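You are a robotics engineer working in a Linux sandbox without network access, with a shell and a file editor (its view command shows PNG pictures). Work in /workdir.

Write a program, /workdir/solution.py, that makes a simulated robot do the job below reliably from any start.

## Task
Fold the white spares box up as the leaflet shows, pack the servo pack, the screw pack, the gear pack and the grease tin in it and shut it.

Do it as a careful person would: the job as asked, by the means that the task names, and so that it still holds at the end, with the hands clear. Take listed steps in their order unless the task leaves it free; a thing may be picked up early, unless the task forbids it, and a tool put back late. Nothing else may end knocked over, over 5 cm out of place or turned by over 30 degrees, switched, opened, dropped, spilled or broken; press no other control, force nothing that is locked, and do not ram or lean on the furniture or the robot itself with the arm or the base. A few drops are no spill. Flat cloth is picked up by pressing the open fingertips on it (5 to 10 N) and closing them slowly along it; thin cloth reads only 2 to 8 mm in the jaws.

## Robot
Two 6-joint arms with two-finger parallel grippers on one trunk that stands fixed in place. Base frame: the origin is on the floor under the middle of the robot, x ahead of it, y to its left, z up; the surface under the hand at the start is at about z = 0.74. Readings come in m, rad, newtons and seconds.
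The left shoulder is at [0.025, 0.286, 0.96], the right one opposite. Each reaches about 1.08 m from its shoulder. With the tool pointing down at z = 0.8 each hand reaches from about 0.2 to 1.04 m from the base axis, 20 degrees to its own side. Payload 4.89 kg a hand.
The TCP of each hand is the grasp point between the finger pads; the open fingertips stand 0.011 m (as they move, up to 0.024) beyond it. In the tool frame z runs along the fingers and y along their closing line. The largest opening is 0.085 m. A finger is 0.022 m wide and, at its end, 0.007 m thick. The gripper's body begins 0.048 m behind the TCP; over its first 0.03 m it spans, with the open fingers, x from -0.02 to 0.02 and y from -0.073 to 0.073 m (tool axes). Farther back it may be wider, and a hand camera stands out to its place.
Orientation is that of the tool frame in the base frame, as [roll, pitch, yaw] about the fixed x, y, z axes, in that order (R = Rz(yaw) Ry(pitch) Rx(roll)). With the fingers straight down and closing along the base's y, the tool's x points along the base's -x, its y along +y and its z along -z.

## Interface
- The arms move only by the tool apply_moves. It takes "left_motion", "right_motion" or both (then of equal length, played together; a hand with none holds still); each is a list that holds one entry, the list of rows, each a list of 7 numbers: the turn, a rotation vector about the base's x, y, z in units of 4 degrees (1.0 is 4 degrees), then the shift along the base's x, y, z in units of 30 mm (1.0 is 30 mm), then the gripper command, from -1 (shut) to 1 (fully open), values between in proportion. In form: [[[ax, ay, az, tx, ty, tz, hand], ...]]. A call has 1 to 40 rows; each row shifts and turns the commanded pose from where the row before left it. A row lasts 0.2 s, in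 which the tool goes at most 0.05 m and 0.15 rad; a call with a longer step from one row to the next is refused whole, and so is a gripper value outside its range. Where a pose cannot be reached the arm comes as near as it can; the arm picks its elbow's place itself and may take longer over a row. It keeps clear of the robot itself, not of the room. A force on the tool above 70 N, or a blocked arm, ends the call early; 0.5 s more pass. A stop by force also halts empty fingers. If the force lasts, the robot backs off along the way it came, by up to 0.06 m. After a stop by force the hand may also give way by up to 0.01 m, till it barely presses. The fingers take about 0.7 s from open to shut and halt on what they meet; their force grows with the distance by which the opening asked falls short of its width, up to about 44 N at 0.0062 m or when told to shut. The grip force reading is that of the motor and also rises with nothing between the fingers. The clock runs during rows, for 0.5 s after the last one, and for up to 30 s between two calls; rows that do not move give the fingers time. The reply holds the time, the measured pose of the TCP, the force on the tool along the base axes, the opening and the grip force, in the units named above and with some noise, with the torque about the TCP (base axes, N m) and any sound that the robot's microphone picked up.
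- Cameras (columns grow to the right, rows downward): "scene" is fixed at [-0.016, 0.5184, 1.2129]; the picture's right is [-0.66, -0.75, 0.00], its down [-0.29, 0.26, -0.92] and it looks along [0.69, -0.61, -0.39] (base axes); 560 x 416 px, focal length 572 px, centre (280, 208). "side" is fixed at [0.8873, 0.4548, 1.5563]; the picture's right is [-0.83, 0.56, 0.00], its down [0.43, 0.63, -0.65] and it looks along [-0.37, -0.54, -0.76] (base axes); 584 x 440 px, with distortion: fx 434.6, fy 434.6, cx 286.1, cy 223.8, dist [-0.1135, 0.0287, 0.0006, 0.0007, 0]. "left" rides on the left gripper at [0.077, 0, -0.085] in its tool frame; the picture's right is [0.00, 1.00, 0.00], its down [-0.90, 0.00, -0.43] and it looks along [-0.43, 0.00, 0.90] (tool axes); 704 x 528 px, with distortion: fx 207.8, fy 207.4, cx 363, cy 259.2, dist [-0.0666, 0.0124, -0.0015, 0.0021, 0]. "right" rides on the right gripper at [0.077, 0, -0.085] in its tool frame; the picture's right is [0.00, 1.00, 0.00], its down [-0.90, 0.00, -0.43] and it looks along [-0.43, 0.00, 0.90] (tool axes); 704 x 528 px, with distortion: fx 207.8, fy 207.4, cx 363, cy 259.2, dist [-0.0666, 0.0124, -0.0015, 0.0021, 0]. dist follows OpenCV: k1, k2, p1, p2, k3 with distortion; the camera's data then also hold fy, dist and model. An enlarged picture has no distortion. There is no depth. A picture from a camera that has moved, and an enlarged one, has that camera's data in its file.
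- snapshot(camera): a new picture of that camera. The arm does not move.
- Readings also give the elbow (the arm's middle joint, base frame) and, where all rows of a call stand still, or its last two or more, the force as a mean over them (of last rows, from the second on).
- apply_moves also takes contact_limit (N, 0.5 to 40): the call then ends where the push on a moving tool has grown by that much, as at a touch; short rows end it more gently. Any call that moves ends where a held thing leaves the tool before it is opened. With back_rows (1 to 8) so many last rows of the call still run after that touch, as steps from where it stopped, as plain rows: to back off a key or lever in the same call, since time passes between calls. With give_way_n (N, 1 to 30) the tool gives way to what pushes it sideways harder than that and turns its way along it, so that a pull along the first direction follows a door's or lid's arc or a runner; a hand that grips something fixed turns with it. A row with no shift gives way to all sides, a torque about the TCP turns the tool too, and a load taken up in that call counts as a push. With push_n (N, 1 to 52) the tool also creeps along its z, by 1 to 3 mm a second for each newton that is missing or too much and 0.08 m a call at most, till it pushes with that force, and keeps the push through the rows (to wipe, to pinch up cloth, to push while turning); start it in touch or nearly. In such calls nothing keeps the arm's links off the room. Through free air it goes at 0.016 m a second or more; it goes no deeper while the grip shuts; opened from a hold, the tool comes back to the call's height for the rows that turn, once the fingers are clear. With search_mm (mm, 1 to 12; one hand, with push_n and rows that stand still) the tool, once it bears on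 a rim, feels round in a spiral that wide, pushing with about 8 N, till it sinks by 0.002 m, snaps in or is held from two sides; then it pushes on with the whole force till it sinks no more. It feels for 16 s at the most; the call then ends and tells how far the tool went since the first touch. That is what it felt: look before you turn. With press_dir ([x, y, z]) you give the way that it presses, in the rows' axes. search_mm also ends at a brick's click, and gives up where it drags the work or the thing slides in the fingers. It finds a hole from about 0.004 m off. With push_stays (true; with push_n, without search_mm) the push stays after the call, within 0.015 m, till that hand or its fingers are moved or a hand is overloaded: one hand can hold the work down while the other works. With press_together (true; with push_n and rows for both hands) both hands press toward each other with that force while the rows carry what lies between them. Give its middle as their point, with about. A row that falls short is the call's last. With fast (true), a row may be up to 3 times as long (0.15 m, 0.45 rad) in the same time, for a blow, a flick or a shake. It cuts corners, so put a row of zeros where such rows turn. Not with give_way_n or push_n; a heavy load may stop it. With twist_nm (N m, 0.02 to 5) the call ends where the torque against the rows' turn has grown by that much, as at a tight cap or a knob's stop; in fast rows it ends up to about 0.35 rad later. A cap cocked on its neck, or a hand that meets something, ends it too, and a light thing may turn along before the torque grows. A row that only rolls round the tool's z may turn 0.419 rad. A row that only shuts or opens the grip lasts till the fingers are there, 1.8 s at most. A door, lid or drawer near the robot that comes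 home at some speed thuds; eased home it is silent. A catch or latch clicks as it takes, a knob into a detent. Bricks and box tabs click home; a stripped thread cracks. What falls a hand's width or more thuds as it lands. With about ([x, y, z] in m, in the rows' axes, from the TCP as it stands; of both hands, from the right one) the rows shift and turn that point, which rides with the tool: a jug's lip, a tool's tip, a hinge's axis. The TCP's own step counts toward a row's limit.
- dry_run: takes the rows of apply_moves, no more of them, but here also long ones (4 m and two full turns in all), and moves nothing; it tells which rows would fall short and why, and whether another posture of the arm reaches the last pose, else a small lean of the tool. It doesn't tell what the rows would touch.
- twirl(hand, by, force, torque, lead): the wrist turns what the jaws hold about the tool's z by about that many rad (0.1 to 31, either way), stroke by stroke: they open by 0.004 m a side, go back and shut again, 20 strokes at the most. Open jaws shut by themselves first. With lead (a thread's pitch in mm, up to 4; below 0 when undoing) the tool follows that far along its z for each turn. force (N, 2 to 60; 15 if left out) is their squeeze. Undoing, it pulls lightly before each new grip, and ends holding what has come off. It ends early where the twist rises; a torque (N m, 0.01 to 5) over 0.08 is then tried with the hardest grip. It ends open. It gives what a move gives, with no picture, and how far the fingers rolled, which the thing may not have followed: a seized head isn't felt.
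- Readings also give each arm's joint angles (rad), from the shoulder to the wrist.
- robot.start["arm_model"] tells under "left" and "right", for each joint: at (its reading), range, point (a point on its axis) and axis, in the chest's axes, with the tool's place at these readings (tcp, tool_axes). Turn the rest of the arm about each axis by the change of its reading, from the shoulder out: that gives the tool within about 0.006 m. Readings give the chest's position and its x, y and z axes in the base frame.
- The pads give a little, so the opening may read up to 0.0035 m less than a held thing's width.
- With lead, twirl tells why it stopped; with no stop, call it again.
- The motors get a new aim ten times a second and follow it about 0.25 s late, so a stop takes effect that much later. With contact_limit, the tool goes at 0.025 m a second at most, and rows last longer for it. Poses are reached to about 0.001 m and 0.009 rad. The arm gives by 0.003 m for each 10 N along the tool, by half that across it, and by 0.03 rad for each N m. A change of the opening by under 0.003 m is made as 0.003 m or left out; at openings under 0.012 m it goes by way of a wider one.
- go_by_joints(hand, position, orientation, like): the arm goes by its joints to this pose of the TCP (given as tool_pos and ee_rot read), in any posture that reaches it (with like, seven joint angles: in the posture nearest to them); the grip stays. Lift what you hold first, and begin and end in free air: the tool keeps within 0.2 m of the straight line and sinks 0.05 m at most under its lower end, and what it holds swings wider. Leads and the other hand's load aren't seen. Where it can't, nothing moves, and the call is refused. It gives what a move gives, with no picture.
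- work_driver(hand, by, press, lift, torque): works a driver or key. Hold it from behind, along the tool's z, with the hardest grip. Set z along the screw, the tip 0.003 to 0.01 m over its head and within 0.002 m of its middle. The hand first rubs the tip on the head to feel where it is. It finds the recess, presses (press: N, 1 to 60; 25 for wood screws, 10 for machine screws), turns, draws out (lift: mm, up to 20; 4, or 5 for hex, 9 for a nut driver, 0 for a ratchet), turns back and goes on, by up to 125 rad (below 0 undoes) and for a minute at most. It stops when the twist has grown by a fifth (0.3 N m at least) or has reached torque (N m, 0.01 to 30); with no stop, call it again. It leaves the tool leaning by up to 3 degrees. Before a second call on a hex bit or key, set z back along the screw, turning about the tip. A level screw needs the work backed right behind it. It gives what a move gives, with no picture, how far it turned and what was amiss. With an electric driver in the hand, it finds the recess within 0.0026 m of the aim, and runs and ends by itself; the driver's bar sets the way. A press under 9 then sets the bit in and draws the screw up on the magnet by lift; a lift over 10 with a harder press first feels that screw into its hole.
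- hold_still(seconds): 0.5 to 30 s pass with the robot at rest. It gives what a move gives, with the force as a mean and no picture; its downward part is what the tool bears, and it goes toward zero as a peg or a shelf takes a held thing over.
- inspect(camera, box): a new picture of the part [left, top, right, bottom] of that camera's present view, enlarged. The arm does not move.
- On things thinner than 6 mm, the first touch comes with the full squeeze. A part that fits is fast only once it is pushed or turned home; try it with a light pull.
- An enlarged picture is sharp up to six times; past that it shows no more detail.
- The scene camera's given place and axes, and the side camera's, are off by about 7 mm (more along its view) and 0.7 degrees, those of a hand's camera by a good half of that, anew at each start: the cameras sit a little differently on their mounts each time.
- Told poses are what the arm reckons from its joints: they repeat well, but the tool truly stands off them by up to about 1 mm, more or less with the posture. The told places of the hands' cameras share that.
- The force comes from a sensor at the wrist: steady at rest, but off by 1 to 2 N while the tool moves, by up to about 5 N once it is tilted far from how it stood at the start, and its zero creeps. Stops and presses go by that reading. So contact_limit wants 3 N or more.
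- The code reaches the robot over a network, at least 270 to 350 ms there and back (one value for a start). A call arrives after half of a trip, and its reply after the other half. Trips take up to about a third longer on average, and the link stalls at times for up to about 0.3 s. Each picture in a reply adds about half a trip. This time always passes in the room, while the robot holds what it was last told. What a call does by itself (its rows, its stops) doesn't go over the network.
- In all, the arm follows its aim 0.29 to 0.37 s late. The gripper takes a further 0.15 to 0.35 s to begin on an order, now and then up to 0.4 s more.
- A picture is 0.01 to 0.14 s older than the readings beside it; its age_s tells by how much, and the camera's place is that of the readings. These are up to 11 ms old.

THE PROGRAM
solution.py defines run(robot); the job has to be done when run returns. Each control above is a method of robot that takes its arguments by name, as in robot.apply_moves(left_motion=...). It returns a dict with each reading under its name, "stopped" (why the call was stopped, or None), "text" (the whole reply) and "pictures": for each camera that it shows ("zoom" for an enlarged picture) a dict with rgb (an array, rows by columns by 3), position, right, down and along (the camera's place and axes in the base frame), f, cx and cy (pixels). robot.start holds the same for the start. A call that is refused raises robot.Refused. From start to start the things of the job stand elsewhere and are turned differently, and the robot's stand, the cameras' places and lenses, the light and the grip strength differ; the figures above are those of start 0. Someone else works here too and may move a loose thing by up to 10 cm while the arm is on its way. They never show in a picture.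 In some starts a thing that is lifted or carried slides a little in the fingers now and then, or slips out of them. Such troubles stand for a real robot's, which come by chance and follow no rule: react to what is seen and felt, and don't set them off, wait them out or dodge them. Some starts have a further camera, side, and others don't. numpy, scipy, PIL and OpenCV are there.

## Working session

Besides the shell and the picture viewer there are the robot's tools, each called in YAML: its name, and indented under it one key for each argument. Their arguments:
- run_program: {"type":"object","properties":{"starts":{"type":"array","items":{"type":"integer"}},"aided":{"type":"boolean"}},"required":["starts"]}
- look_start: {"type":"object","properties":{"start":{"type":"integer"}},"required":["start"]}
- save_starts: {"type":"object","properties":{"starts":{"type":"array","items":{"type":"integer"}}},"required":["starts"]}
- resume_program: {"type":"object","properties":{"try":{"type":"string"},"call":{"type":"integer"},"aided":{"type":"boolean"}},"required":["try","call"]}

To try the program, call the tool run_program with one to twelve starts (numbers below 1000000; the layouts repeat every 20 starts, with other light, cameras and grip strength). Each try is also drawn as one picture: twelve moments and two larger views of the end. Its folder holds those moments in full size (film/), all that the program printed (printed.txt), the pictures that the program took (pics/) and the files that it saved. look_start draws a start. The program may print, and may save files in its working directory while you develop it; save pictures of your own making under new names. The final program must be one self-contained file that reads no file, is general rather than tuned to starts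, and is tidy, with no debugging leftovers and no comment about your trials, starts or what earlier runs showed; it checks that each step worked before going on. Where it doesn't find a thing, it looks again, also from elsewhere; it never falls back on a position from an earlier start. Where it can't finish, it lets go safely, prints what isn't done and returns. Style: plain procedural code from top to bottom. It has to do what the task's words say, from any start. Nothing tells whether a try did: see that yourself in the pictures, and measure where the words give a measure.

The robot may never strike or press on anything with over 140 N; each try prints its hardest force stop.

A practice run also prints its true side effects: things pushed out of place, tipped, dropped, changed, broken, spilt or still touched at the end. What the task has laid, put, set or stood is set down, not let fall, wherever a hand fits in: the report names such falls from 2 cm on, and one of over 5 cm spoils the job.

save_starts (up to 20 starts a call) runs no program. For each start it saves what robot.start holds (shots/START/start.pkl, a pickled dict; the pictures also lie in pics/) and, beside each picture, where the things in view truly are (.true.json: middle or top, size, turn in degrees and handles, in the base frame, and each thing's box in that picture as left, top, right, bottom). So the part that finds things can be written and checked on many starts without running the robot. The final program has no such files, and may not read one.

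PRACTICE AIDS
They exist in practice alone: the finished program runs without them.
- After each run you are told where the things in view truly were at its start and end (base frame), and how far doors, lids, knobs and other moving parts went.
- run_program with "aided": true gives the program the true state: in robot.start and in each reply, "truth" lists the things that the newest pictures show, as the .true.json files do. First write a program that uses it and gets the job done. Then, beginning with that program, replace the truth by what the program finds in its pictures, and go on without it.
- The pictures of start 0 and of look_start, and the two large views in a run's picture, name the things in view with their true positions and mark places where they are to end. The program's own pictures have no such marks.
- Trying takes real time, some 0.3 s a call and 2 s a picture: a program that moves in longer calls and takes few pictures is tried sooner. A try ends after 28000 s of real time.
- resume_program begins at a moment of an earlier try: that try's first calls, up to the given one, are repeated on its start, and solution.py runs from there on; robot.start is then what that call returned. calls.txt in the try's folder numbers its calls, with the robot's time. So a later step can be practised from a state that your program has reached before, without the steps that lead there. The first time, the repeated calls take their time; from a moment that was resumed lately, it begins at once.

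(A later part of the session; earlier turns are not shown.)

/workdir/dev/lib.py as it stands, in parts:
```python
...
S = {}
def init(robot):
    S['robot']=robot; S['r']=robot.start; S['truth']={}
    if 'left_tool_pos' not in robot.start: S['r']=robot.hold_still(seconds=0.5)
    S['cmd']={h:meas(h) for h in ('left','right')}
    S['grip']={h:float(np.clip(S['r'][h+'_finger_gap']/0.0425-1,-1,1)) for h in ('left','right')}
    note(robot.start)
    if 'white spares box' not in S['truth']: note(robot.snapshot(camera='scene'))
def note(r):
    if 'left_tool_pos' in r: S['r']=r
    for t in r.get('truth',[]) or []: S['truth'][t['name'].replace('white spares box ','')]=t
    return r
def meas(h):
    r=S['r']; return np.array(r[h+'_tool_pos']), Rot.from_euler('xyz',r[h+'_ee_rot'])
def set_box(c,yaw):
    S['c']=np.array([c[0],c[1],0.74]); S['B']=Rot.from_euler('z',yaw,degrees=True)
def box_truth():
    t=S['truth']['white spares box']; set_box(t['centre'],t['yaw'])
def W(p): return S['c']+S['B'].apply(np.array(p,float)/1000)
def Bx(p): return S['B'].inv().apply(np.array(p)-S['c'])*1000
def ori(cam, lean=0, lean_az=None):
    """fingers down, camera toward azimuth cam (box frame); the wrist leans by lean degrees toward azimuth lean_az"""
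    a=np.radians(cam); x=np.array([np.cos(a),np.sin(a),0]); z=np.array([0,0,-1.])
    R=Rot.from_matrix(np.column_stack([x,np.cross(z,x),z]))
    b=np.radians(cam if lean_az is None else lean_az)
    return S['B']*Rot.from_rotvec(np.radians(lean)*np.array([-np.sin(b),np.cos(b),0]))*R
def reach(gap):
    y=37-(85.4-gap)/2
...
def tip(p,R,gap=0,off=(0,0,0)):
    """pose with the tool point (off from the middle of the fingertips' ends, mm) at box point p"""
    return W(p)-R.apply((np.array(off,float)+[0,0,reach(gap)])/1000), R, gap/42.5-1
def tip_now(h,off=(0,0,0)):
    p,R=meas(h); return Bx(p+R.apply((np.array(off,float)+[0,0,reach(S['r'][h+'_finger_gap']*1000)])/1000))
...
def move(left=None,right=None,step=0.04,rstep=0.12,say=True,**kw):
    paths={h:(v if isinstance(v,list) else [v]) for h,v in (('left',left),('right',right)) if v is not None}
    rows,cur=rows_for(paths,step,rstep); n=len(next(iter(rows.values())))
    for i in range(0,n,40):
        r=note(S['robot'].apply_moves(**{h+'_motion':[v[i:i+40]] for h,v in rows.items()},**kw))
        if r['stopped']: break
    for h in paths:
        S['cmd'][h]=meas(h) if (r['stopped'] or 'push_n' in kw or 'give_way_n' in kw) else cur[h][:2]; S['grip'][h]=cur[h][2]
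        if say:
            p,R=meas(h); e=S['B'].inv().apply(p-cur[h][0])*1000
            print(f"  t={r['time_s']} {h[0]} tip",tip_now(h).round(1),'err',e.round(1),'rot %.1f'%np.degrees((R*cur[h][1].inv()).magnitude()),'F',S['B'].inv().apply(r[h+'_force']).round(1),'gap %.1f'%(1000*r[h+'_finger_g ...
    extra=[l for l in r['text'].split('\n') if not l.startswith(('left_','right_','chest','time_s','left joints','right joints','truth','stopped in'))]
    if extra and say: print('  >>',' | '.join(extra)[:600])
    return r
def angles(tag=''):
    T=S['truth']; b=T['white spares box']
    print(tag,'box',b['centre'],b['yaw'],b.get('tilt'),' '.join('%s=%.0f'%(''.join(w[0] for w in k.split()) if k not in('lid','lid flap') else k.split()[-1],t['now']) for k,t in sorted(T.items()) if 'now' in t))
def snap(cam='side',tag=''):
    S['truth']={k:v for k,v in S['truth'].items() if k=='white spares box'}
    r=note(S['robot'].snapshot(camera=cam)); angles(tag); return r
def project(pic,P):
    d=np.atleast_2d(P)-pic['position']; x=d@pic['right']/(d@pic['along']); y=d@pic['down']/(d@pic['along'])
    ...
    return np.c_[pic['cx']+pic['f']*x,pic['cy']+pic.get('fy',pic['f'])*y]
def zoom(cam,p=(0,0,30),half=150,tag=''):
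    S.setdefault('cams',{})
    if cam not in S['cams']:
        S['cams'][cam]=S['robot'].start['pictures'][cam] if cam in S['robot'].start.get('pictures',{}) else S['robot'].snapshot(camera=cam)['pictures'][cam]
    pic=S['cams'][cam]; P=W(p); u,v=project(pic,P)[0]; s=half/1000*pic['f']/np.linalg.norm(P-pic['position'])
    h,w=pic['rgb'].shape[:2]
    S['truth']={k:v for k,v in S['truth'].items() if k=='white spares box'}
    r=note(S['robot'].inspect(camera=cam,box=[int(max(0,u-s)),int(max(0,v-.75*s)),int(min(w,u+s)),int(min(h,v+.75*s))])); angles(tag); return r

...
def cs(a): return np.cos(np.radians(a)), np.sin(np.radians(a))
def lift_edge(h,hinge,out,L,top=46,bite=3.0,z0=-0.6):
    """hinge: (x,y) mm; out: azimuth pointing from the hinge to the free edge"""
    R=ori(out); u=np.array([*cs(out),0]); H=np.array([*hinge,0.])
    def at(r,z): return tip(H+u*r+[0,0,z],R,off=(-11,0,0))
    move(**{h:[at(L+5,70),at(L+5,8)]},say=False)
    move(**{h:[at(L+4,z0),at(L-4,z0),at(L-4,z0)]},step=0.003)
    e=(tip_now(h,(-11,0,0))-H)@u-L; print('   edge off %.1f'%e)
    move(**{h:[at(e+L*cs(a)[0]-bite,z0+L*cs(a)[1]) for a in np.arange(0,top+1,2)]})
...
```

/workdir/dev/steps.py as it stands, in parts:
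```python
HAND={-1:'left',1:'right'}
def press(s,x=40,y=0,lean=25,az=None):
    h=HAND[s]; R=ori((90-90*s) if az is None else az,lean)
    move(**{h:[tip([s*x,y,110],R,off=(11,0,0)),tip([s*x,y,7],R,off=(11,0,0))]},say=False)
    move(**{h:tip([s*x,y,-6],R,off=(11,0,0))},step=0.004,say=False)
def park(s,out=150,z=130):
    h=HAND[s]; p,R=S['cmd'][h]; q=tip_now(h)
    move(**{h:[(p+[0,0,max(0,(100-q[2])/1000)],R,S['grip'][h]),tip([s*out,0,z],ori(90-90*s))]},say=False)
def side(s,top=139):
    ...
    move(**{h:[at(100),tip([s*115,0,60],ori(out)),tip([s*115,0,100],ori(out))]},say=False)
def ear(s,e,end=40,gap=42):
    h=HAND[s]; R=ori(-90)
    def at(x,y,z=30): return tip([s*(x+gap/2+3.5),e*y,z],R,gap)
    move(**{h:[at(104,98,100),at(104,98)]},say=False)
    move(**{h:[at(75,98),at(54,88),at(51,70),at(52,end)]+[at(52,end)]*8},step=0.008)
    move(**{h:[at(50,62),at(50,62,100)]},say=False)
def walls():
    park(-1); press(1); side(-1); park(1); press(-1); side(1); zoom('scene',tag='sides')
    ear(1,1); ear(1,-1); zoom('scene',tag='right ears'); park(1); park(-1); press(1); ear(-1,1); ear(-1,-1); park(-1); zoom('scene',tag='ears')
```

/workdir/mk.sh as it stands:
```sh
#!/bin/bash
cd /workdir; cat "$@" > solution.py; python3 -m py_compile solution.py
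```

```bash
cd /workdir; cat >> dev/lib.py <<'E'
def unit(v): v=np.array(v,float); return v/np.linalg.norm(v)
def ori_up(up,cam):
    """wrist in the direction up from the fingertips, camera toward azimuth cam"""
    z=-unit(up); x=np.array([*cs(cam),0]); x=unit(x-z*(x@z))
    return S['B']*Rot.from_matrix(np.column_stack([x,np.cross(z,x),z]))
def touch(P,m,R):
    """shut fingertips just touching, at P, a face whose outward normal is m"""
    mt=R.inv().apply(S['B'].apply(m))
    return tip(np.array(P)+np.array(m)*(11*abs(mt[0])+7*abs(mt[1])),R)
E
python3 - <<'E'
s=open('/workdir/dev/steps.py').read()
a=s.index('def ear('); b=s.index('def walls')
s=s[:a]+'''def ear_at(s,e,a,off=1.5,sa=78,hs=12,r=40,lean=16):
    up=np.array([s*cs(sa)[0],0,cs(sa)[1]]); n=np.array([-s*cs(sa)[1],0,cs(sa)[0]]); y=np.array([0,e,0.])
    c,sn=cs(a); m=sn*y-c*n
    P=np.array([s*81.5,e*58.8,1.5])+hs*up+r*(c*y+sn*n)+off*m
    return touch(P,m,ori_up(up*cs(lean)[0]+m*cs(lean)[1],90-90*s))
def up(pose,dz): return (pose[0]+[0,0,dz/1000],)+tuple(pose[1:])
def ear(s,e,top=135,look=False):
    h=HAND[s]
    move(**{h:[up(ear_at(s,e,0,22),70),ear_at(s,e,0,10)]},say=False)
    if look:
        for a0,a1 in ((0,20),(20,50),(50,90),(90,top)):
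            move(**{h:[ear_at(s,e,a) for a in range(a0,a1+1,5)]}); zoom('scene',tag=str(a1))
    else:
        move(**{h:[ear_at(s,e,a) for a in range(0,top+1,5)]+[ear_at(s,e,top)]*5},say=False)
    move(**{h:[ear_at(s,e,a) for a in range(top,69,-15)]+[ear_at(s,e,65,8),up(ear_at(s,e,65,8),70)]},say=False)
'''+s[b:]
open('/workdir/dev/steps.py','w').write(s)
E
cat > dev/e1.py <<'E'
def run(robot):
    init(robot); box_truth(); angles('start')
    ear(1,-1,look=True); zoom('scene')
    ear(1,1); park(1); zoom('scene')
E
./mk.sh dev/lib.py dev/steps.py dev/e1.py
```

```text
(no output)
```

resume_program:
  try: "runs/011_start4"
  call: 17
  aided: true

```text
start 4: the program ran to its end; ended at 93 s after 17 calls; force stops 0; side effects: wb box is still touched; picture: runs/012_start4/film.png
truly, at the start (base frame, m): white spares box middle [0.596, 0.05, 0.741], turned -87.0 degrees; servo pack middle [0.601, 0.328, 0.75], turned -13.0 degrees; white spares box inside top [0.598, 0.05, 0.743], turned -87.0 degrees; screw pack middle [0.611, -0.168, 0.748], turned -135.0 degrees; gear pack middle [0.594, 0.233, 0.748], turned -25.0 degrees; grease tin middle [0.792, -0.189, 0.748], turned -159.0 degrees; white spares box left front ear middle [0.504, 0.153, 0.741], turned to -0.0 degrees (shut 90.0, open 0.0); white spares box right front ear middle [0.514, -0.06, 0.741], turned to -0.0 degrees (shut 90.0, open 0.0); white spares box left side middle [0.592, 0.157, 0.741], turned to -0.0 degrees (shut 90.0, open 0.0); white spares box right side middle [0.601, -0.057, 0.741], turned to -0.0 degrees (shut 90.0, open 0.0); white spares box left back ear middle [0.678, 0.161, 0.741], turned to 0.0 degrees (shut 90.0, open 0.0); white spares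 box right back ear middle [0.688, -0.053, 0.741], turned to 0.0 degrees (shut 90.0, open 0.0); white spares box front wall middle [0.509, 0.046, 0.741], turned to -0.0 degrees (shut 90.0, open 0.0); white spares box wall top middle [0.48, 0.045, 0.741], turned to -0.0 degrees (shut 90.0, open 0.0); white spares box inner wall middle [0.452, 0.044, 0.741], turned to -0.0 degrees (shut 90.0, open 0.0); white spares box back wall middle [0.684, 0.054, 0.741], turned to -0.0 degrees (shut 90.0, open 0.0)
truly, at the end (base frame, m): white spares box middle [0.598, 0.05, 0.741], turned -87.0 degrees; servo pack middle [0.601, 0.328, 0.75], turned -13.0 degrees; white spares box inside top [0.6, 0.05, 0.743], turned -87.0 degrees; screw pack middle [0.611, -0.168, 0.748], turned -135.0 degrees; gear pack middle [0.516, 0.239, 0.748], turned -19.0 degrees; grease tin middle [0.792, -0.189, 0.748], turned -159.0 degrees; white spares box left side middle [0.594, 0.138, 0.766], turned to 75.3 degrees (shut 90.0, open 0.0); white spares box left front ear middle [0.507, 0.134, 0.766], turned to -1.0 degrees (shut 90.0, open 0.0); white spares box front wall middle [0.511, 0.046, 0.742], turned to 0.0 degrees (shut 90.0, open 0.0); white spares box left back ear middle [0.681, 0.143, 0.766], turned to -1.0 degrees (shut 90.0, open 0.0); white spares box back wall middle [0.685, 0.054, 0.741], turned to 0.1 degrees (shut 90.0, open 0.0); white spares box right front ear middle [0.533, -0.016, 0.774], turned to 69.6 degrees (shut 90.0, open 0.0); white spares box wall top middle [0.482, 0.045, 0.742], turned to -0.0 degrees (shut 90.0, open 0.0); white spares box right back ear middle [0.669, -0.01, 0.774], turned to 70.5 degrees (shut 90.0, open 0.0); white spares box right side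 middle [0.603, -0.039, 0.766], turned to 71.8 degrees (shut 90.0, open 0.0); white spares box inner wall middle [0.454, 0.043, 0.742], turned to -0.0 degrees (shut 90.0, open 0.0)
truly, parts that move: white spares box left front ear turns from 90 (shut) to 0 (open) degrees: -0 at the start, -3.2 to -0 on the way, -1 at the end; white spares box right front ear turns from 90 (shut) to 0 (open) degrees: -0 at the start, -1.5 to 131.9 on the way, 69.6 at the end; white spares box left side turns from 90 (shut) to 0 (open) degrees: -0 at the start, -0 to 136.1 on the way, 75.3 at the end; white spares box right side turns from 90 (shut) to 0 (open) degrees: -0 at the start, -0 to 135.1 on the way, 71.8 at the end; white spares box left back ear turns from 90 (shut) to 0 (open) degrees: 0 at the start, -3.1 to 0 on the way, -1 at the end; white spares box right back ear turns from 90 (shut) to 0 (open) degrees: 0 at the start, -1.5 to 130.9 on the way, 70.5 at the end; white spares box front wall turns from 90 (shut) to 0 (open) degrees: -0 at the start, -0 to -0 on the way, 0 at the end; white spares box wall top turns from 90 (shut) to 0 (open) degrees: -0 at the start, -0 to -0 on the way, -0 at the end
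start box [0.598, 0.05, 0.741] -87.0 0 bw=0 fw=0 iw=-0 lbe=-1 lfe=-1 ls=75 rbe=-1 rfe=-1 rs=75 wt=-0
  t=62.4 r tip [  83.4 -101.2   13.4] err [ 0.1 -0.1  0.1] rot 0.1 F [ 0.9 -1.4 -1.7] gap 0.0 
20 box [0.598, 0.05, 0.741] -87.0 0 bw=0 fw=0 iw=-0 lbe=-1 lfe=-1 ls=75 rbe=-1 rfe=18 rs=77 wt=-0
  t=65.8 r tip [ 62.6 -94.1  17.1] err [ 0.3  0.5 -0.7] rot 0.2 F [ 0.6 -1.9 -1.7] gap 0.0 
50 box [0.598, 0.05, 0.741] -87.0 0 bw=0 fw=0 iw=-0 lbe=-1 lfe=-1 ls=75 rbe=-1 rfe=47 rs=79 wt=-0
  t=69.1 r tip [ 45.  -67.5  21.2] err [ 0.2  0.1 -0.3] rot 0.4 F [-0.1 -2.5 -1.5] gap 0.0 
90 box [0.598, 0.05, 0.741] -87.0 0 bw=0 fw=0 iw=-0 lbe=-1 lfe=-1 ls=75 rbe=-1 rfe=93 rs=80 wt=-0
  t=72.7 r tip [ 46.5 -40.1  21.2] err [-0.2  0.2  0. ] rot 0.3 F [-1.2 -1.1 -1.2] gap 0.0 
135 box [0.598, 0.05, 0.741] -87.0 0 bw=0 fw=0 iw=-0 lbe=-1 lfe=-1 ls=75 rbe=-1 rfe=132 rs=75 wt=-0
 box [0.598, 0.05, 0.741] -87.0 0 bw=0 fw=0 iw=-0 lbe=-1 lfe=-1 ls=75 rbe=-1 rfe=70 rs=71 wt=-0
 box [0.598, 0.05, 0.741] -87.0 0 bw=0 fw=0 iw=-0 lbe=-1 lfe=-1 ls=75 rbe=70 rfe=70 rs=72 wt=-0
```

```bash
cd /workdir; cat >> dev/steps.py <<'E'
def press_back(s,x=0,y=28,lean=25):
    h=HAND[s]; R=ori(90-90*s,lean,90)
    move(**{h:[tip([x,y,110],R),tip([x,y,10],R)]},say=False)
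    move(**{h:tip([x,y,-2.5],R)},step=0.004)
def jaws(s,x,p1,p2):
    """the inner tip edges of the two fingers at the (y,z) points p1 (outer) and p2 (inner)"""
    d=np.array(p2,float)-p1; gap=np.linalg.norm(d); lean=np.degrees(np.arctan2(d[1],d[0]))
    return tip([x,*(np.array(p1)+d/2)],ori(90-90*s,lean,-90),gap)
def front(s,x=0):
    h=HAND[s]
    lift_edge(h,(x,-117),-90,51,top=54)
    zoom('scene',(0,-60,30),tag='lifted')
    R=ori(90-90*s,50,-90)
    at=lambda y,z: tip([x,y-7*cs(50)[0],z-7*cs(50)[1]],R)
    move(**{h:[tip([x,-200,50],ori(-90)),at(-190,40),at(-180,13)]},say=False)
    zoom('scene',(0,-60,30),tag='free')
    move(**{h:[at(-155,13),at(-143,35),at(-118,62)]},step=0.006)
    zoom('scene',(0,-60,30),tag='mid')
    move(**{h:[at(-95,52),at(-63.5,38)]+[at(-63.5,38)]*5},step=0.006)
    zoom('scene',(0,-60,30),tag='up')
    move(**{h:[at(-130,38),jaws(s,x,(-160,12),(-125,73))]},say=False)
    zoom('scene',(0,-60,30),tag='free')
def roll_at(s,x,a,rho=28):
    """a: the inner wall's turn from upright"""
    c,sn=cs(a); hy,hz=-61.5+6*cs(a/2)[1],53+6*cs(a/2)[0]
    return jaws(s,x,(-63.5,14+a/18),(hy+rho*sn-1.5*c,hz+rho*c+1.5*sn))
def roll(s,x=0):
    h=HAND[s]
    move(**{h:[jaws(s,x,(-66,14),(-31,75))]},step=0.006); zoom('scene',(0,-60,30),tag='a')
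    for a0,a1 in ((70,100),(100,140),(140,165),(165,180)):
        move(**{h:[roll_at(s,x,a) for a in range(a0,a1+1,5)]}); zoom('scene',(0,-60,30),tag=str(a1))
E
cat > dev/e1.py <<'E'
def run(robot):
    init(robot); box_truth(); angles('start')
    park(-1); press(1); ear(-1,1); ear(-1,-1); park(-1); park(1,z=160)
    press_back(-1); move(right=tip([60,-170,130],ori(-90)),say=False); zoom('scene',tag='ears')
    front(1); roll(1)
E
./mk.sh dev/lib.py dev/steps.py dev/e1.py
```

```text
(no output)
```

resume_program:
  try: "runs/012_start4"
  call: 34
  aided: true

```text
start 4: the program ran to its end; ended at 187 s after 38 calls; force stops 1, the hardest at 70 N; side effects: wb box is still touched; picture: runs/013_start4/film.png
truly, at the start (base frame, m): white spares box middle [0.596, 0.05, 0.741], turned -87.0 degrees; servo pack middle [0.601, 0.328, 0.75], turned -13.0 degrees; white spares box inside top [0.598, 0.05, 0.743], turned -87.0 degrees; screw pack middle [0.611, -0.168, 0.748], turned -135.0 degrees; gear pack middle [0.594, 0.233, 0.748], turned -25.0 degrees; grease tin middle [0.792, -0.189, 0.748], turned -159.0 degrees; white spares box left front ear middle [0.504, 0.153, 0.741], turned to -0.0 degrees (shut 90.0, open 0.0); white spares box right front ear middle [0.514, -0.06, 0.741], turned to -0.0 degrees (shut 90.0, open 0.0); white spares box left side middle [0.592, 0.157, 0.741], turned to -0.0 degrees (shut 90.0, open 0.0); white spares box right side middle [0.601, -0.057, 0.741], turned to -0.0 degrees (shut 90.0, open 0.0); white spares box left back ear middle [0.678, 0.161, 0.741], turned to 0.0 degrees (shut 90.0, open 0.0); white spares box right back ear middle [0.688, -0.053, 0.741], turned to 0.0 degrees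 (shut 90.0, open 0.0); white spares box front wall middle [0.509, 0.046, 0.741], turned to -0.0 degrees (shut 90.0, open 0.0); white spares box wall top middle [0.48, 0.045, 0.741], turned to -0.0 degrees (shut 90.0, open 0.0); white spares box inner wall middle [0.452, 0.044, 0.741], turned to -0.0 degrees (shut 90.0, open 0.0); white spares box back wall middle [0.684, 0.054, 0.741], turned to -0.0 degrees (shut 90.0, open 0.0)
truly, at the end (base frame, m): white spares box middle [0.584, -0.006, 0.741], turned -89.0 degrees; servo pack middle [0.601, 0.328, 0.75], turned -13.0 degrees; white spares box inside top [0.585, -0.006, 0.743], turned -89.0 degrees; screw pack middle [0.611, -0.168, 0.748], turned -135.0 degrees; gear pack middle [0.516, 0.239, 0.748], turned -19.0 degrees; grease tin middle [0.792, -0.189, 0.748], turned -159.0 degrees; white spares box left back ear middle [0.67, 0.081, 0.766], turned to 2.9 degrees (shut 90.0, open 0.0); white spares box left front ear middle [0.495, 0.08, 0.766], turned to 1.3 degrees (shut 90.0, open 0.0); white spares box left side middle [0.583, 0.082, 0.766], turned to 75.3 degrees (shut 90.0, open 0.0); white spares box back wall middle [0.671, -0.006, 0.741], turned to 0.2 degrees (shut 90.0, open 0.0); white spares box front wall middle [0.496, -0.007, 0.742], turned to -0.0 degrees (shut 90.0, open 0.0); white spares box wall top middle [0.467, -0.007, 0.742], turned to 0.0 degrees (shut 90.0, open 0.0); white spares box right front ear middle [0.515, -0.07, 0.774], turned to 69.0 degrees (shut 90.0, open 0.0); white spares box right back ear middle [0.652, -0.07, 0.774], turned to 70.2 degrees (shut 90.0, open 0.0); white spares box inner wall middle [0.439, -0.008, 0.742], turned to 0.0 degrees (shut 90.0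, open 0.0); white spares box left lid wing middle [0.755, 0.091, 0.742], turned to 0.0 degrees (shut 90.0, open 0.0)
truly, parts that move: white spares box left front ear turns from 90 (shut) to 0 (open) degrees: -0 at the start, -1.1 to 1.4 on the way, 1.3 at the end; white spares box right front ear turns from 90 (shut) to 0 (open) degrees: -0 at the start, -1.4 to 131.9 on the way, 69 at the end; white spares box left side turns from 90 (shut) to 0 (open) degrees: -0 at the start, -0 to 83.9 on the way, 75.3 at the end; white spares box right side turns from 90 (shut) to 0 (open) degrees: -0 at the start, -0 to 80 on the way, 71.8 at the end; white spares box left back ear turns from 90 (shut) to 0 (open) degrees: 0 at the start, -1.1 to 3 on the way, 2.9 at the end; white spares box right back ear turns from 90 (shut) to 0 (open) degrees: 0 at the start, -1.4 to 130.9 on the way, 70.2 at the end; white spares box front wall turns from 90 (shut) to 0 (open) degrees: -0 at the start, -0 to -0 on the way, -0 at the end; white spares box wall top turns from 90 (shut) to 0 (open) degrees: -0 at the start, -0 to -0 on the way, 0 at the end
=-0 lbe=-1 lfe=-1 ls=75 rbe=70 rfe=70 rs=72 wt=-0
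  t=136.1 l tip [ 0.1 28.1  3.3] err [0.  0.2 5.8] rot 0.4 F [-3.7 -2.9 14. ] gap 0.0 
  >> stops so far: 1, the hardest at 70 N
ears box [0.583, -0.006, 0.741] -89.0 0 bw=0 fw=0 iw=0 lbe=3 lfe=1 llw=0 ls=75 lid=-0 rbe=70 rs=72
  t=145.3 r tip [   0.1 -175.3    7.9] err [ 0.1 -0.2  8.5] rot 0.3 F [-0.1 -0.5 -0.6] gap 0.0 
  >> stops so far: 1, the hardest at 70 N
   edge off -3.7
  t=151.9 r tip [   0.3 -151.5   49.9] err [ 0.3 -0.1  9.2] rot 0.3 F [ 0.4 -0.7 -1. ] gap 0.0 
  >> stops so far: 1, the hardest at 70 N
lifted box [0.583, -0.006, 0.741] -89.0 0 bw=0 fw=0 iw=0 lbe=3 lfe=1 llw=0 ls=75 lid=-0 rbe=70 wt=0
free box [0.583, -0.006, 0.741] -89.0 0 bw=0 fw=0 iw=0 lbe=3 lfe=1 llw=0 ls=75 lid=-0 rbe=70 wt=0
  t=162.1 r tip [  -0.4 -122.9   65.8] err [-0.4 -0.3  9.2] rot 0.2 F [-1.3 -1.7 -3.8] gap 0.0 
  >> stops so far: 1, the hardest at 70 N
mid box [0.583, -0.006, 0.741] -89.0 0 bw=0 fw=-0 iw=0 lbe=3 lfe=1 llw=0 ls=75 lid=-0 rbe=70 wt=0
  t=166.8 r tip [ -0.4 -68.7  42.5] err [-0.4 -0.6  9.9] rot 0.2 F [-1.1 -2.3 -3.5] gap 0.0 
  >> stops so far: 1, the hardest at 70 N
up box [0.583, -0.006, 0.741] -89.0 0 bw=0 fw=-0 iw=0 lbe=3 lfe=1 llw=0 ls=75 rbe=70 rfe=69 wt=0
free box [0.583, -0.006, 0.741] -89.0 0 bw=0 fw=-0 iw=0 lbe=3 lfe=1 llw=0 ls=75 lid=-0 rbe=70 wt=0
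  t=174.5 r tip [ -0.2 -48.1  53.2] err [-0.2  0.6  9. ] rot 1.6 F [-1.3 -2.6 -4.2] gap 70.4 
  >> stops so far: 1, the hardest at 70 N
a box [0.584, -0.006, 0.741] -89.0 0 bw=0 fw=-0 iw=0 lbe=3 lfe=1 llw=0 ls=75 rbe=70 rfe=69 wt=0
  t=177.4 r tip [ -0.2 -46.6  44.4] err [-0.2  0.1  8.4] rot 1.7 F [-1.  -1.8 -3.8] gap 48.0 
  >> stops so far: 1, the hardest at 70 N
100 box [0.584, -0.006, 0.741] -89.0 0 bw=0 fw=-0 iw=0 lbe=3 lfe=1 llw=0 ls=75 rbe=70 rfe=69 wt=0
  t=180.7 r tip [ -0.  -49.7  37.1] err [-0.   1.   9.2] rot 1.5 F [-1.2 -0.8 -2. ] gap 29.6 
  >> stops so far: 1, the hardest at 70 N
140 box [0.584, -0.006, 0.741] -89.0 0 bw=0 fw=-0 iw=0 lbe=3 lfe=1 llw=0 ls=75 rbe=70 rfe=69 wt=0
  t=184.1 r tip [  0.5 -55.5  33.6] err [0.5 0.3 8.6] rot 1.6 F [-0.5 -0.2 -0.4] gap 16.4 
  >> stops so far: 1, the hardest at 70 N
165 box [0.584, -0.006, 0.741] -89.0 0 bw=0 fw=-0 iw=0 lbe=3 lfe=1 llw=0 ls=75 rbe=70 rfe=69 wt=0
  t=186.4 r tip [ -0.3 -59.5  33.5] err [-0.3 -0.1  9. ] rot 1.6 F [-0.4 -0.7 -1.1] gap 9.6 
  >> stops so far: 1, the hardest at 70 N
180 box [0.584, -0.006, 0.741] -89.0 0 bw=0 fw=-0 iw=0 lbe=3 lfe=1 llw=0 ls=75 rbe=70 rfe=69 wt=0
```

```bash
cd /workdir; python3 - <<'E'
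s=open('dev/lib.py').read()
s=s.replace("    if extra and say: print('  >>',' | '.join(extra)[:600])\n","    if extra: print('  >>',' | '.join(extra)[:400])\n    if r['stopped'] and 'contact_limit' not in kw: raise RuntimeError(r['stopped'])\n")
s=s.replace("'truth','stopped in')","'truth','stopped in','stops so far')")
s=s.replace("    note(robot.start)\n","    note(robot.start)\n    for h,c in globals().get('PRESSED',{}).items(): S['cmd'][h]=(S['cmd'][h][0]-[0,0,c/1000],S['cmd'][h][1])\n")
s=s.replace("print(tag,'box',b['centre'],b['yaw'],b.get('tilt'),","print('#%d'%S.get('n',0),tag,'box',b['centre'][:2],b['yaw'],b.get('tilt'),")
s=s.replace("def note(r):\n","def note(r):\n    S['n']=S.get('n',-1)+1\n")
open('dev/lib.py','w').write(s)
s=open('dev/steps.py').read()
s=s.replace("ear(1,1); ear(1,-1); zoom('scene',tag='right ears');","ear(1,1); ear(1,-1);").replace(";  zoom('scene',tag='sides')","").replace("; park(-1); zoom('scene',tag='ears')","; park(-1); park(1,z=160); zoom('scene',tag='ears')")
open('dev/steps.py','w').write(s)
E
cat > dev/e1.py <<'E'
def run(robot):
    init(robot); box_truth(); walls()
    press_back(-1); move(right=tip([60,-170,130],ori(-90)),say=False)
    front(1); roll(1)
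E
./mk.sh dev/lib.py dev/steps.py dev/e1.py
```

```text
(no output)
```

run_program:
  starts: [4]
  aided: true

```text
start 4: the program ran to its end; ended at 176 s after 61 calls; force stops 0; side effects: wb box is still touched; wb box inner is still touched; picture: runs/014_start4/film.png
truly, at the start (base frame, m): white spares box middle [0.596, 0.05, 0.741], turned -87.0 degrees; servo pack middle [0.601, 0.328, 0.75], turned -13.0 degrees; white spares box inside top [0.598, 0.05, 0.743], turned -87.0 degrees; screw pack middle [0.611, -0.168, 0.748], turned -135.0 degrees; gear pack middle [0.594, 0.233, 0.748], turned -25.0 degrees; grease tin middle [0.792, -0.189, 0.748], turned -159.0 degrees; white spares box left front ear middle [0.504, 0.153, 0.741], turned to -0.0 degrees (shut 90.0, open 0.0); white spares box right front ear middle [0.514, -0.06, 0.741], turned to -0.0 degrees (shut 90.0, open 0.0); white spares box left side middle [0.592, 0.157, 0.741], turned to -0.0 degrees (shut 90.0, open 0.0); white spares box right side middle [0.601, -0.057, 0.741], turned to -0.0 degrees (shut 90.0, open 0.0); white spares box left back ear middle [0.678, 0.161, 0.741], turned to 0.0 degrees (shut 90.0, open 0.0); white spares box right back ear middle [0.688, -0.053, 0.741], turned to 0.0 degrees (shut 90.0, open 0.0); white spares box front wall middle [0.509, 0.046, 0.741], turned to -0.0 degrees (shut 90.0, open 0.0); white spares box wall top middle [0.48, 0.045, 0.741], turned to -0.0 degrees (shut 90.0, open 0.0); white spares box inner wall middle [0.452, 0.044, 0.741], turned to -0.0 degrees (shut 90.0, open 0.0); white spares box back wall middle [0.684, 0.054, 0.741], turned to -0.0 degrees (shut 90.0, open 0.0)
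truly, at the end (base frame, m): white spares box middle [0.605, 0.05, 0.741], turned -87.0 degrees; servo pack middle [0.601, 0.328, 0.75], turned -13.0 degrees; white spares box inside top [0.606, 0.05, 0.743], turned -87.0 degrees; screw pack middle [0.611, -0.168, 0.748], turned -135.0 degrees; gear pack middle [0.594, 0.233, 0.748], turned -25.0 degrees; grease tin middle [0.792, -0.189, 0.748], turned -159.0 degrees; white spares box inner wall middle [0.52, 0.046, 0.757], turned to 7.7 degrees (shut 90.0, open 0.0); white spares box front wall middle [0.517, 0.046, 0.741], turned to -0.0 degrees (shut 90.0, open 0.0); white spares box back wall middle [0.692, 0.054, 0.741], turned to 0.1 degrees (shut 90.0, open 0.0); white spares box wall top middle [0.495, 0.045, 0.744], turned to 144.4 degrees (shut 90.0, open 0.0); white spares box left front ear middle [0.543, 0.11, 0.775], turned to 89.3 degrees (shut 90.0, open 0.0); white spares box right front ear middle [0.549, -0.015, 0.775], turned to 89.3 degrees (shut 90.0, open 0.0); white spares box left back ear middle [0.669, 0.117, 0.774], turned to 72.0 degrees (shut 90.0, open 0.0); white spares box right back ear middle [0.675, -0.011, 0.774], turned to 71.0 degrees (shut 90.0, open 0.0); white spares box left side middle [0.601, 0.14, 0.766], turned to 71.1 degrees (shut 90.0, open 0.0); white spares box right side middle [0.609, -0.04, 0.766], turned to 70.6 degrees (shut 90.0, open 0.0)
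truly, parts that move: white spares box left front ear turns from 90 (shut) to 0 (open) degrees: -0 at the start, -3.1 to 127.7 on the way, 89.3 at the end; white spares box right front ear turns from 90 (shut) to 0 (open) degrees: -0 at the start, -1.4 to 129.8 on the way, 89.3 at the end; white spares box left side turns from 90 (shut) to 0 (open) degrees: -0 at the start, -0 to 136 on the way, 71.1 at the end; white spares box right side turns from 90 (shut) to 0 (open) degrees: -0 at the start, -0 to 135 on the way, 70.6 at the end; white spares box left back ear turns from 90 (shut) to 0 (open) degrees: 0 at the start, -3 to 133.5 on the way, 72 at the end; white spares box right back ear turns from 90 (shut) to 0 (open) degrees: 0 at the start, -1.4 to 132.1 on the way, 71 at the end; white spares box front wall turns from 90 (shut) to 0 (open) degrees: -0 at the start, -0.1 to 15.1 on the way, -0 at the end; white spares box wall top turns from 90 (shut) to 0 (open) degrees: -0 at the start, -0 to 152.4 on the way, 144.4 at the end
.3] rot 0.4 F [ 8.2 -1.3  3. ] gap 0.0 
   edge off -0.4
  t=47.3 r tip [124.5   1.   40. ] err [2.4 1.  1.3] rot 0.3 F [7.2 0.  3. ] gap 0.0 
  t=55.3 r tip [68.4 -0.2 26.5] err [ 1.3 -0.2  0.9] rot 0.1 F [ 4.2 -0.8  1.9] gap 0.0 
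#17 sides box [0.598, 0.05] -87.0 0 bw=0 fw=0 iw=-0 lbe=-1 lfe=-1 ls=75 rbe=-1 rfe=-1 rs=75 wt=-0
#36 ears box [0.598, 0.05] -87.0 0 bw=0 fw=0 lbe=72 lfe=69 llw=-0 ls=73 rbe=71 rfe=70 rs=72 wt=-0
  t=126.9 l tip [-0.4 29.2  3.1] err [-0.3  1.2  5.6] rot 0.2 F [-4.  -3.1 16.5] gap 0.0 
  t=135.1 r tip [  -0.1 -176.9   -0.3] err [-0.  -1.7  0.3] rot 0.3 F [-0.1 -6.3  2.9] gap 0.0 
   edge off -2.1
  t=141.7 r tip [  -0.2 -155.6   41.5] err [-0.1 -2.6  0.8] rot 0.5 F [ 0.1 -8.5  4.4] gap 0.0 
#43 lifted box [0.602, 0.05] -87.0 0 bw=0 fw=-0 iw=16 lbe=72 lfe=69 ls=73 rbe=71 rfe=70 rs=71 wt=35
#45 free box [0.602, 0.05] -87.0 0 bw=0 fw=0 iw=2 lbe=72 lfe=69 ls=73 rbe=71 rfe=70 rs=71 wt=13
  t=151.7 r tip [  -1.2 -125.4   56.4] err [-1.2 -2.9 -0.2] rot 0.0 F [-0.5 -5.3 -4.4] gap 0.0 
#47 mid box [0.602, 0.05] -87.0 0 bw=0 fw=15 iw=15 lbe=72 lfe=69 ls=73 rbe=71 rfe=70 rs=71 wt=43
  t=156.4 r tip [ -0.8 -71.2  33.4] err [-0.8 -3.2  0.8] rot 0.0 F [-0.8 -4.7 -2.2] gap 0.0 
#49 up box [0.602, 0.05] -87.0 0 bw=0 fw=6 iw=12 lbe=72 lfe=88 ls=73 rbe=71 rfe=88 rs=71 wt=130
  >> right hand out of reach, approached as far as the arm can: row 4 (row 4: the arm would meet the robot's body; short by 0.001 m and 0.07 rad)
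#51 free box [0.602, 0.05] -87.0 0 bw=0 fw=-0 iw=4 lbe=72 lfe=69 ls=73 rbe=71 rfe=70 rs=71 wt=70
  t=164.1 r tip [ -1.2 -51.3  43.7] err [-1.2 -1.6 -0.3] rot 3.9 F [-2.1 -5.8 -0.5] gap 72.8 
#53 a box [0.606, 0.05] -87.0 0 bw=0 fw=-0 iw=8 lbe=72 lfe=96 ls=72 rbe=71 rfe=96 rs=71 wt=152
  t=167.0 r tip [ -0.4 -48.4  35.3] err [-0.4 -1.1 -0.4] rot 3.6 F [-1.8 -1.1 -1.5] gap 48.8 
#55 100 box [0.605, 0.05] -87.0 0 bw=0 fw=-0 iw=8 lbe=72 lfe=93 ls=72 rbe=71 rfe=93 rs=71 wt=149
  t=170.3 r tip [ -0.9 -52.1  26.9] err [-0.9 -0.7 -0.7] rot 3.4 F [-0.8 -0.9  0.1] gap 29.6 
#57 140 box [0.605, 0.05] -87.0 0 bw=0 fw=-0 iw=8 lbe=72 lfe=91 ls=72 rbe=71 rfe=91 rs=71 wt=147
  t=173.0 r tip [ -0.7 -57.   24.9] err [-0.8 -0.4  0.1] rot 3.5 F [-0.4 -0.9  1.1] gap 17.2 
#59 165 box [0.605, 0.05] -87.0 0 bw=0 fw=-0 iw=8 lbe=72 lfe=89 ls=71 rbe=71 rfe=89 rs=71 wt=144
  t=175.3 r tip [ -0.7 -59.3  24.8] err [-0.8  0.8  0.4] rot 3.1 F [-0.2  2.5  1.3] gap 9.2 
#61 180 box [0.605, 0.05] -87.0 0 bw=0 fw=-0 iw=8 lbe=72 lfe=89 ls=71 rbe=71 rfe=89 rs=71 wt=144
```

```bash
cd /workdir; python3 - <<'E'
s=open('dev/lib.py').read()
a=s.index('def box_truth'); b=s.index('def W(')
s=s[:a]+'''def box_truth():
    T=S['truth']; t=T['white spares box']; A=[(0,0)]; Q=[t['centre'][:2]]
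    for k,p in {'left side':(-81.5,0),'right side':(81.5,0),'front wall':(0,-61.5),'back wall':(0,61.5)}.items():
        if k in T: A.append(p); Q.append(T[k]['pivot'][:2])
    if 'inside' in T: A.append((0,1.5)); Q.append(T['inside']['top'][:2])
    A=np.array(A)/1000; Q=np.array(Q); best=None
    for y in np.arange(t['yaw']-.5,t['yaw']+.51,.05):
        c,s=cs(y); d=Q-A@np.array([[c,s],[-s,c]]); e=d.var(0).sum()+(y-t['yaw'])**2*2e-7
        if best is None or e<best[0]: best=(e,d.mean(0),y)
    set_box(best[1],best[2])
'''+s[b:]
s=s.replace("angles(tag); return r\ndef lift_edge","angles(tag); box_truth(); return r\ndef lift_edge")
s=s.replace("def zoom(cam,p=(0,0,30),half=150,tag=''):","def zoom(cam,p=(0,0,30),half=150,tag=''):")
open('dev/lib.py','w').write(s)
print('box_truth(); return r' in s)
s=open('dev/steps.py').read()
a=s.index('def press('); b=s.index('def park')
s=s[:a]+'''def bear(h,pose,depth=11):
    """from just over the card, press straight down without dragging"""
    f0=np.array(S['r'][h+'_force']); p,R,g=pose
    out=unit((p-[0.06,0.42 if h=='left' else -0.42,0])*[1,1,0])
    p=p-out*0.22*depth/1000-[0,0,depth/1000]
    r=move(**{h:[pose,(p,R,g)]},step=0.004,say=False); f=np.array(r[h+'_force'])-f0
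    print('   bear',f.round(1),'radial %.1f'%(f@out),'slid',(meas(h)[0]-pose[0]).round(4)*1000)
    r=move(**{h:(p+f*[1,1,0]*0.00018,R,g)},say=False); print('   then',(np.array(r[h+'_force'])-f0).round(1))
    S['held_'+h]=pose
def press(s,x=40,y=0,lean=25,az=None):
    h=HAND[s]; R=ori((90-90*s) if az is None else az,lean)
    move(**{h:[tip([s*x,y,110],R,off=(11,0,0)),tip([s*x,y,7],R,off=(11,0,0))]},say=False)
    bear(h,tip([s*x,y,3],R,off=(11,0,0)))
'''+s[b:]
s=s.replace("""    h=HAND[s]; p,R=S['cmd'][h]; q=tip_now(h)
""","""    h=HAND[s]
    if S.get('held_'+h): move(**{h:up(S.pop('held_'+h),2)},step=0.004,say=False)
    p,R=S['cmd'][h]; q=tip_now(h)
""")
s=s.replace("    move(**{h:tip([x,y,-2.5],R)},step=0.004)\n","    bear(h,tip([x,y,6],R))\n")
a=s.index('def front('); b=s.index('def roll_at')
s=s[:a]+'''def front(s,x=0):
    h=HAND[s]
    lift_edge(h,(x,-116),-90,52,top=64,bite=2.5)
    zoom('scene',(0,-60,30),tag='lifted')
    R=ori(90-90*s)
    at=lambda y,z,g,R=R: tip([x,y+g/2,z],R,g)
    move(**{h:[tip([x,-185,55],ori(-90)),at(-185,55,30),at(-178,8,30)]},say=False)
    zoom('scene',(0,-60,30),tag='free')
    move(**{h:[at(-185,70,70),at(-172,8,70)]},say=False)
    move(**{h:[at(-160,12,70),at(-145,25,70),at(-130,32,60),at(-117.5,33,40)]},step=0.006)
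    zoom('scene',(0,-60,30),tag='mid')
    move(**{h:[at(-117.5,33,g) for g in (32,24,16,10,4)]+[at(-116,33,0)]*3})
    zoom('scene',(0,-60,30),tag='pinched')
    def arc(a):
        w=a+(90-a)*2/3; l=20*max(0,a-45)/45; w+=l/2
        P=np.array([x,-61.5-51.5*cs(a)[0]-6*cs(w)[0],1.5+51.5*cs(a)[1]+6*cs(w)[1]])
        return tip(P+26.3*np.array([0,cs(l)[1],cs(l)[0]]),ori(90-90*s,-l*0,90) if l==0 else ori(90-90*s,l,90),0)
    arc=lambda a: tip(np.array([x,-61.5-51.5*cs(a)[0]-6*cs(60+a/3)[0],27.8+51.5*cs(a)[1]+6*cs(60+a/3)[1]-a/90]),R,0)
    move(**{h:[arc(a) for a in range(0,46,5)]}); zoom('scene',(0,-60,30),tag='45')
    move(**{h:[arc(a) for a in range(45,91,5)]+[arc(90)]*5}); zoom('scene',(0,-60,30),tag='90')
    move(**{h:[arc(70),arc(55),arc(55)[:2]+(0,),arc(55)[:2]+(0,),up(arc(55)[:2]+(0,),50)]},step=0.01,say=False)
    zoom('scene',(0,-60,30),tag='free')
'''+s[b:]
s=s.replace("(-63.5,14+a/18)","(-63.5,25)")
a=s.index('def roll(')
s=s[:a]+'''def roll(s,x=0):
    h=HAND[s]
    at=lambda y,z: jaws(s,x,(y-44,z-38),(y,z))
    move(**{h:[at(-150,130),at(-150,65),at(-115,55)]},say=False)
    move(**{h:[at(-95,58),at(-68,64)]},step=0.005); zoom('scene',(0,-60,30),tag='a')
    move(**{h:[at(-45,65),at(-21,63)]},step=0.005); zoom('scene',(0,-60,30),tag='b')
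    for a0,a1 in ((85,110),(110,140),(140,165),(165,180)):
        move(**{h:[roll_at(s,x,a) for a in range(a0,a1+1,5)]}); zoom('scene',(0,-60,30),tag=str(a1))
'''
open('dev/steps.py','w').write(s)
E
cat > dev/e1.py <<'E'
def run(robot):
    init(robot); box_truth()
    press_back(-1); move(right=tip([60,-170,130],ori(-90)),say=False); zoom('scene')
    front(1); roll(1)
E
./mk.sh dev/lib.py dev/steps.py dev/e1.py
```

```text
False
```

resume_program:
  try: "runs/014_start4"
  call: 36
  aided: true

```text
start 4: the program crashed; ended at 192 s after 33 calls; force stops 0; side effects: wb box is still touched; wb box front is still touched; wb box inner is still touched; picture: runs/015_start4/film.png
truly, at the start (base frame, m): white spares box middle [0.596, 0.05, 0.741], turned -87.0 degrees; servo pack middle [0.601, 0.328, 0.75], turned -13.0 degrees; white spares box inside top [0.598, 0.05, 0.743], turned -87.0 degrees; screw pack middle [0.611, -0.168, 0.748], turned -135.0 degrees; gear pack middle [0.594, 0.233, 0.748], turned -25.0 degrees; grease tin middle [0.792, -0.189, 0.748], turned -159.0 degrees; white spares box left front ear middle [0.504, 0.153, 0.741], turned to -0.0 degrees (shut 90.0, open 0.0); white spares box right front ear middle [0.514, -0.06, 0.741], turned to -0.0 degrees (shut 90.0, open 0.0); white spares box left side middle [0.592, 0.157, 0.741], turned to -0.0 degrees (shut 90.0, open 0.0); white spares box right side middle [0.601, -0.057, 0.741], turned to -0.0 degrees (shut 90.0, open 0.0); white spares box left back ear middle [0.678, 0.161, 0.741], turned to 0.0 degrees (shut 90.0, open 0.0); white spares box right back ear middle [0.688, -0.053, 0.741], turned to 0.0 degrees (shut 90.0, open 0.0); white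 spares box front wall middle [0.509, 0.046, 0.741], turned to -0.0 degrees (shut 90.0, open 0.0); white spares box wall top middle [0.48, 0.045, 0.741], turned to -0.0 degrees (shut 90.0, open 0.0); white spares box inner wall middle [0.452, 0.044, 0.741], turned to -0.0 degrees (shut 90.0, open 0.0); white spares box back wall middle [0.684, 0.054, 0.741], turned to -0.0 degrees (shut 90.0, open 0.0)
truly, at the end (base frame, m): white spares box middle [0.599, 0.05, 0.741], turned -87.0 degrees; servo pack middle [0.601, 0.328, 0.75], turned -13.0 degrees; white spares box inside top [0.6, 0.051, 0.743], turned -87.0 degrees; screw pack middle [0.611, -0.168, 0.748], turned -135.0 degrees; gear pack middle [0.594, 0.233, 0.748], turned -25.0 degrees; grease tin middle [0.792, -0.189, 0.748], turned -159.0 degrees; white spares box wall top middle [0.531, 0.047, 0.793], turned to 74.1 degrees (shut 90.0, open 0.0); white spares box inner wall middle [0.557, 0.049, 0.803], turned to 8.2 degrees (shut 90.0, open 0.0); white spares box front wall middle [0.532, 0.047, 0.767], turned to 78.9 degrees (shut 90.0, open 0.0); white spares box back wall middle [0.686, 0.055, 0.742], turned to 0.1 degrees (shut 90.0, open 0.0); white spares box right front ear middle [0.55, -0.011, 0.773], turned to 102.9 degrees (shut 90.0, open 0.0); white spares box left front ear middle [0.544, 0.107, 0.773], turned to 102.7 degrees (shut 90.0, open 0.0); white spares box left back ear middle [0.663, 0.114, 0.772], turned to 72.0 degrees (shut 90.0, open 0.0); white spares box right back ear middle [0.669, -0.007, 0.772], turned to 71.0 degrees (shut 90.0, open 0.0); white spares box right side middle [0.603, -0.037, 0.767], turned to 77.1 degrees (shut 90.0, open 0.0); white spares box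 left side middle [0.595, 0.138, 0.767], turned to 77.2 degrees (shut 90.0, open 0.0)
truly, parts that move: white spares box left front ear turns from 90 (shut) to 0 (open) degrees: -0 at the start, -3.1 to 127.9 on the way, 102.7 at the end; white spares box right front ear turns from 90 (shut) to 0 (open) degrees: -0 at the start, -1.4 to 129.8 on the way, 102.9 at the end; white spares box left side turns from 90 (shut) to 0 (open) degrees: -0 at the start, -0 to 136 on the way, 77.2 at the end; white spares box right side turns from 90 (shut) to 0 (open) degrees: -0 at the start, -0 to 135 on the way, 77.1 at the end; white spares box left back ear turns from 90 (shut) to 0 (open) degrees: 0 at the start, -3 to 133.5 on the way, 72 at the end; white spares box right back ear turns from 90 (shut) to 0 (open) degrees: 0 at the start, -1.4 to 132.1 on the way, 71 at the end; white spares box front wall turns from 90 (shut) to 0 (open) degrees: -0 at the start, -0.1 to 98.5 on the way, 78.9 at the end; white spares box wall top turns from 90 (shut) to 0 (open) degrees: -0 at the start, -0 to 78.3 on the way, 74.1 at the end
be=72 lfe=69 ls=73 rbe=71 rfe=70 rs=71 wt=66
  t=159.2 r tip [  -0.1 -114.5   33.5] err [-0.1  1.2  0.7] rot 0.8 F [-1.2  5.   0. ] gap 3.2 
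#16 pinched box [0.599, 0.05] -87.0 0 bw=0 fw=7 iw=14 lbe=72 lfe=68 ls=73 rbe=71 rfe=70 rs=71 wt=67
  t=162.7 r tip [   0.  -100.    67.7] err [ 0.1 -0.6 -1.6] rot 0.2 F [ 2.1  0.6 -5.8] gap 3.2 
#18 45 box [0.598, 0.05] -87.0 3 bw=3 fw=39 iw=4 lbe=72 lfe=68 ls=73 rbe=71 rfe=70 rs=71 wt=43
  t=167.2 r tip [ -0.3 -63.4  83.9] err [-0.3 -1.7 -0.2] rot 0.4 F [ 1.1 -3.9 -5.4] gap 3.2 
#20 90 box [0.599, 0.051] -87.0 3 bw=3 fw=84 iw=-7 lbe=72 lfe=87 ls=67 rbe=71 rfe=87 rs=67 wt=12
#22 free box [0.599, 0.05] -87.0 0 bw=0 fw=43 iw=2 lbe=72 lfe=69 ls=67 rbe=71 rfe=70 rs=67 wt=32
  t=178.2 r tip [  0.5 -91.1  44.6] err [ 0.5 -1.1 -0.3] rot 0.3 F [-0.8 -3.5 -3.3] gap 57.6 
#25 a box [0.599, 0.05] -87.0 0 bw=0 fw=78 iw=2 lbe=72 lfe=85 ls=66 rbe=71 rfe=84 rs=66 wt=39
  t=182.4 r tip [  0.2 -44.9  45.6] err [ 0.2 -1.2  0.8] rot 0.1 F [-0.7 -4.4 -0.5] gap 62.8 
#27 b box [0.599, 0.05] -87.0 0 bw=0 fw=98 iw=4 lbe=72 lfe=118 ls=69 rbe=71 rfe=118 rs=69 wt=43
  t=186.1 r tip [ -0.1 -46.2  46.8] err [0.  0.3 9.4] rot 1.3 F [ 1.1 -1.6 16.9] gap 44.8 
#29 110 box [0.599, 0.05] -87.0 0 bw=0 fw=98 iw=3 lbe=72 lfe=128 ls=73 rbe=71 rfe=128 rs=73 wt=58
  t=189.1 r tip [ -0.4 -52.1  35.7] err [-0.3 -1.4  3.9] rot 0.3 F [ 0.  -3.7  7.1] gap 46.0 
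#31 140 box [0.599, 0.05] -87.0 0 bw=0 fw=80 iw=5 lbe=72 lfe=107 ls=76 rbe=71 rfe=107 rs=76 wt=77
  t=192.2 r tip [ -0.1 -54.9  34. ] err [0.1 0.2 5.7] rot 0.9 F [-0.4 -0.4  2.5] gap 43.2 stopped in row 6 (right hand): the held thing left the tool; the commanded 
Traceback (most recent call last):
  File "solution.py", line 205, in run
    front(1); roll(1)
              ~~~~^^^
  File "solution.py", line 201, in roll
    move(**{h:[roll_at(s,x,a) for a in range(a0,a1+1,5)]}); zoom('scene',(0,-60,30),tag=str(a1))
    ~~~~^^^^^^^^^^^^^^^^^^^^^^^^^^^^^^^^^^^^^^^^^^^^^^^^^^
  File "solution.py", line 71, in move
    if r['stopped'] and 'contact_limit' not in kw: raise RuntimeError(r['stopped'])
                                                   ^^^^^^^^^^^^^^^^^^^^^^^^^^^^^^^^
RuntimeError: stopped in row 6 (right hand): the held thing left the tool; the commanded pose is now the measured one
```

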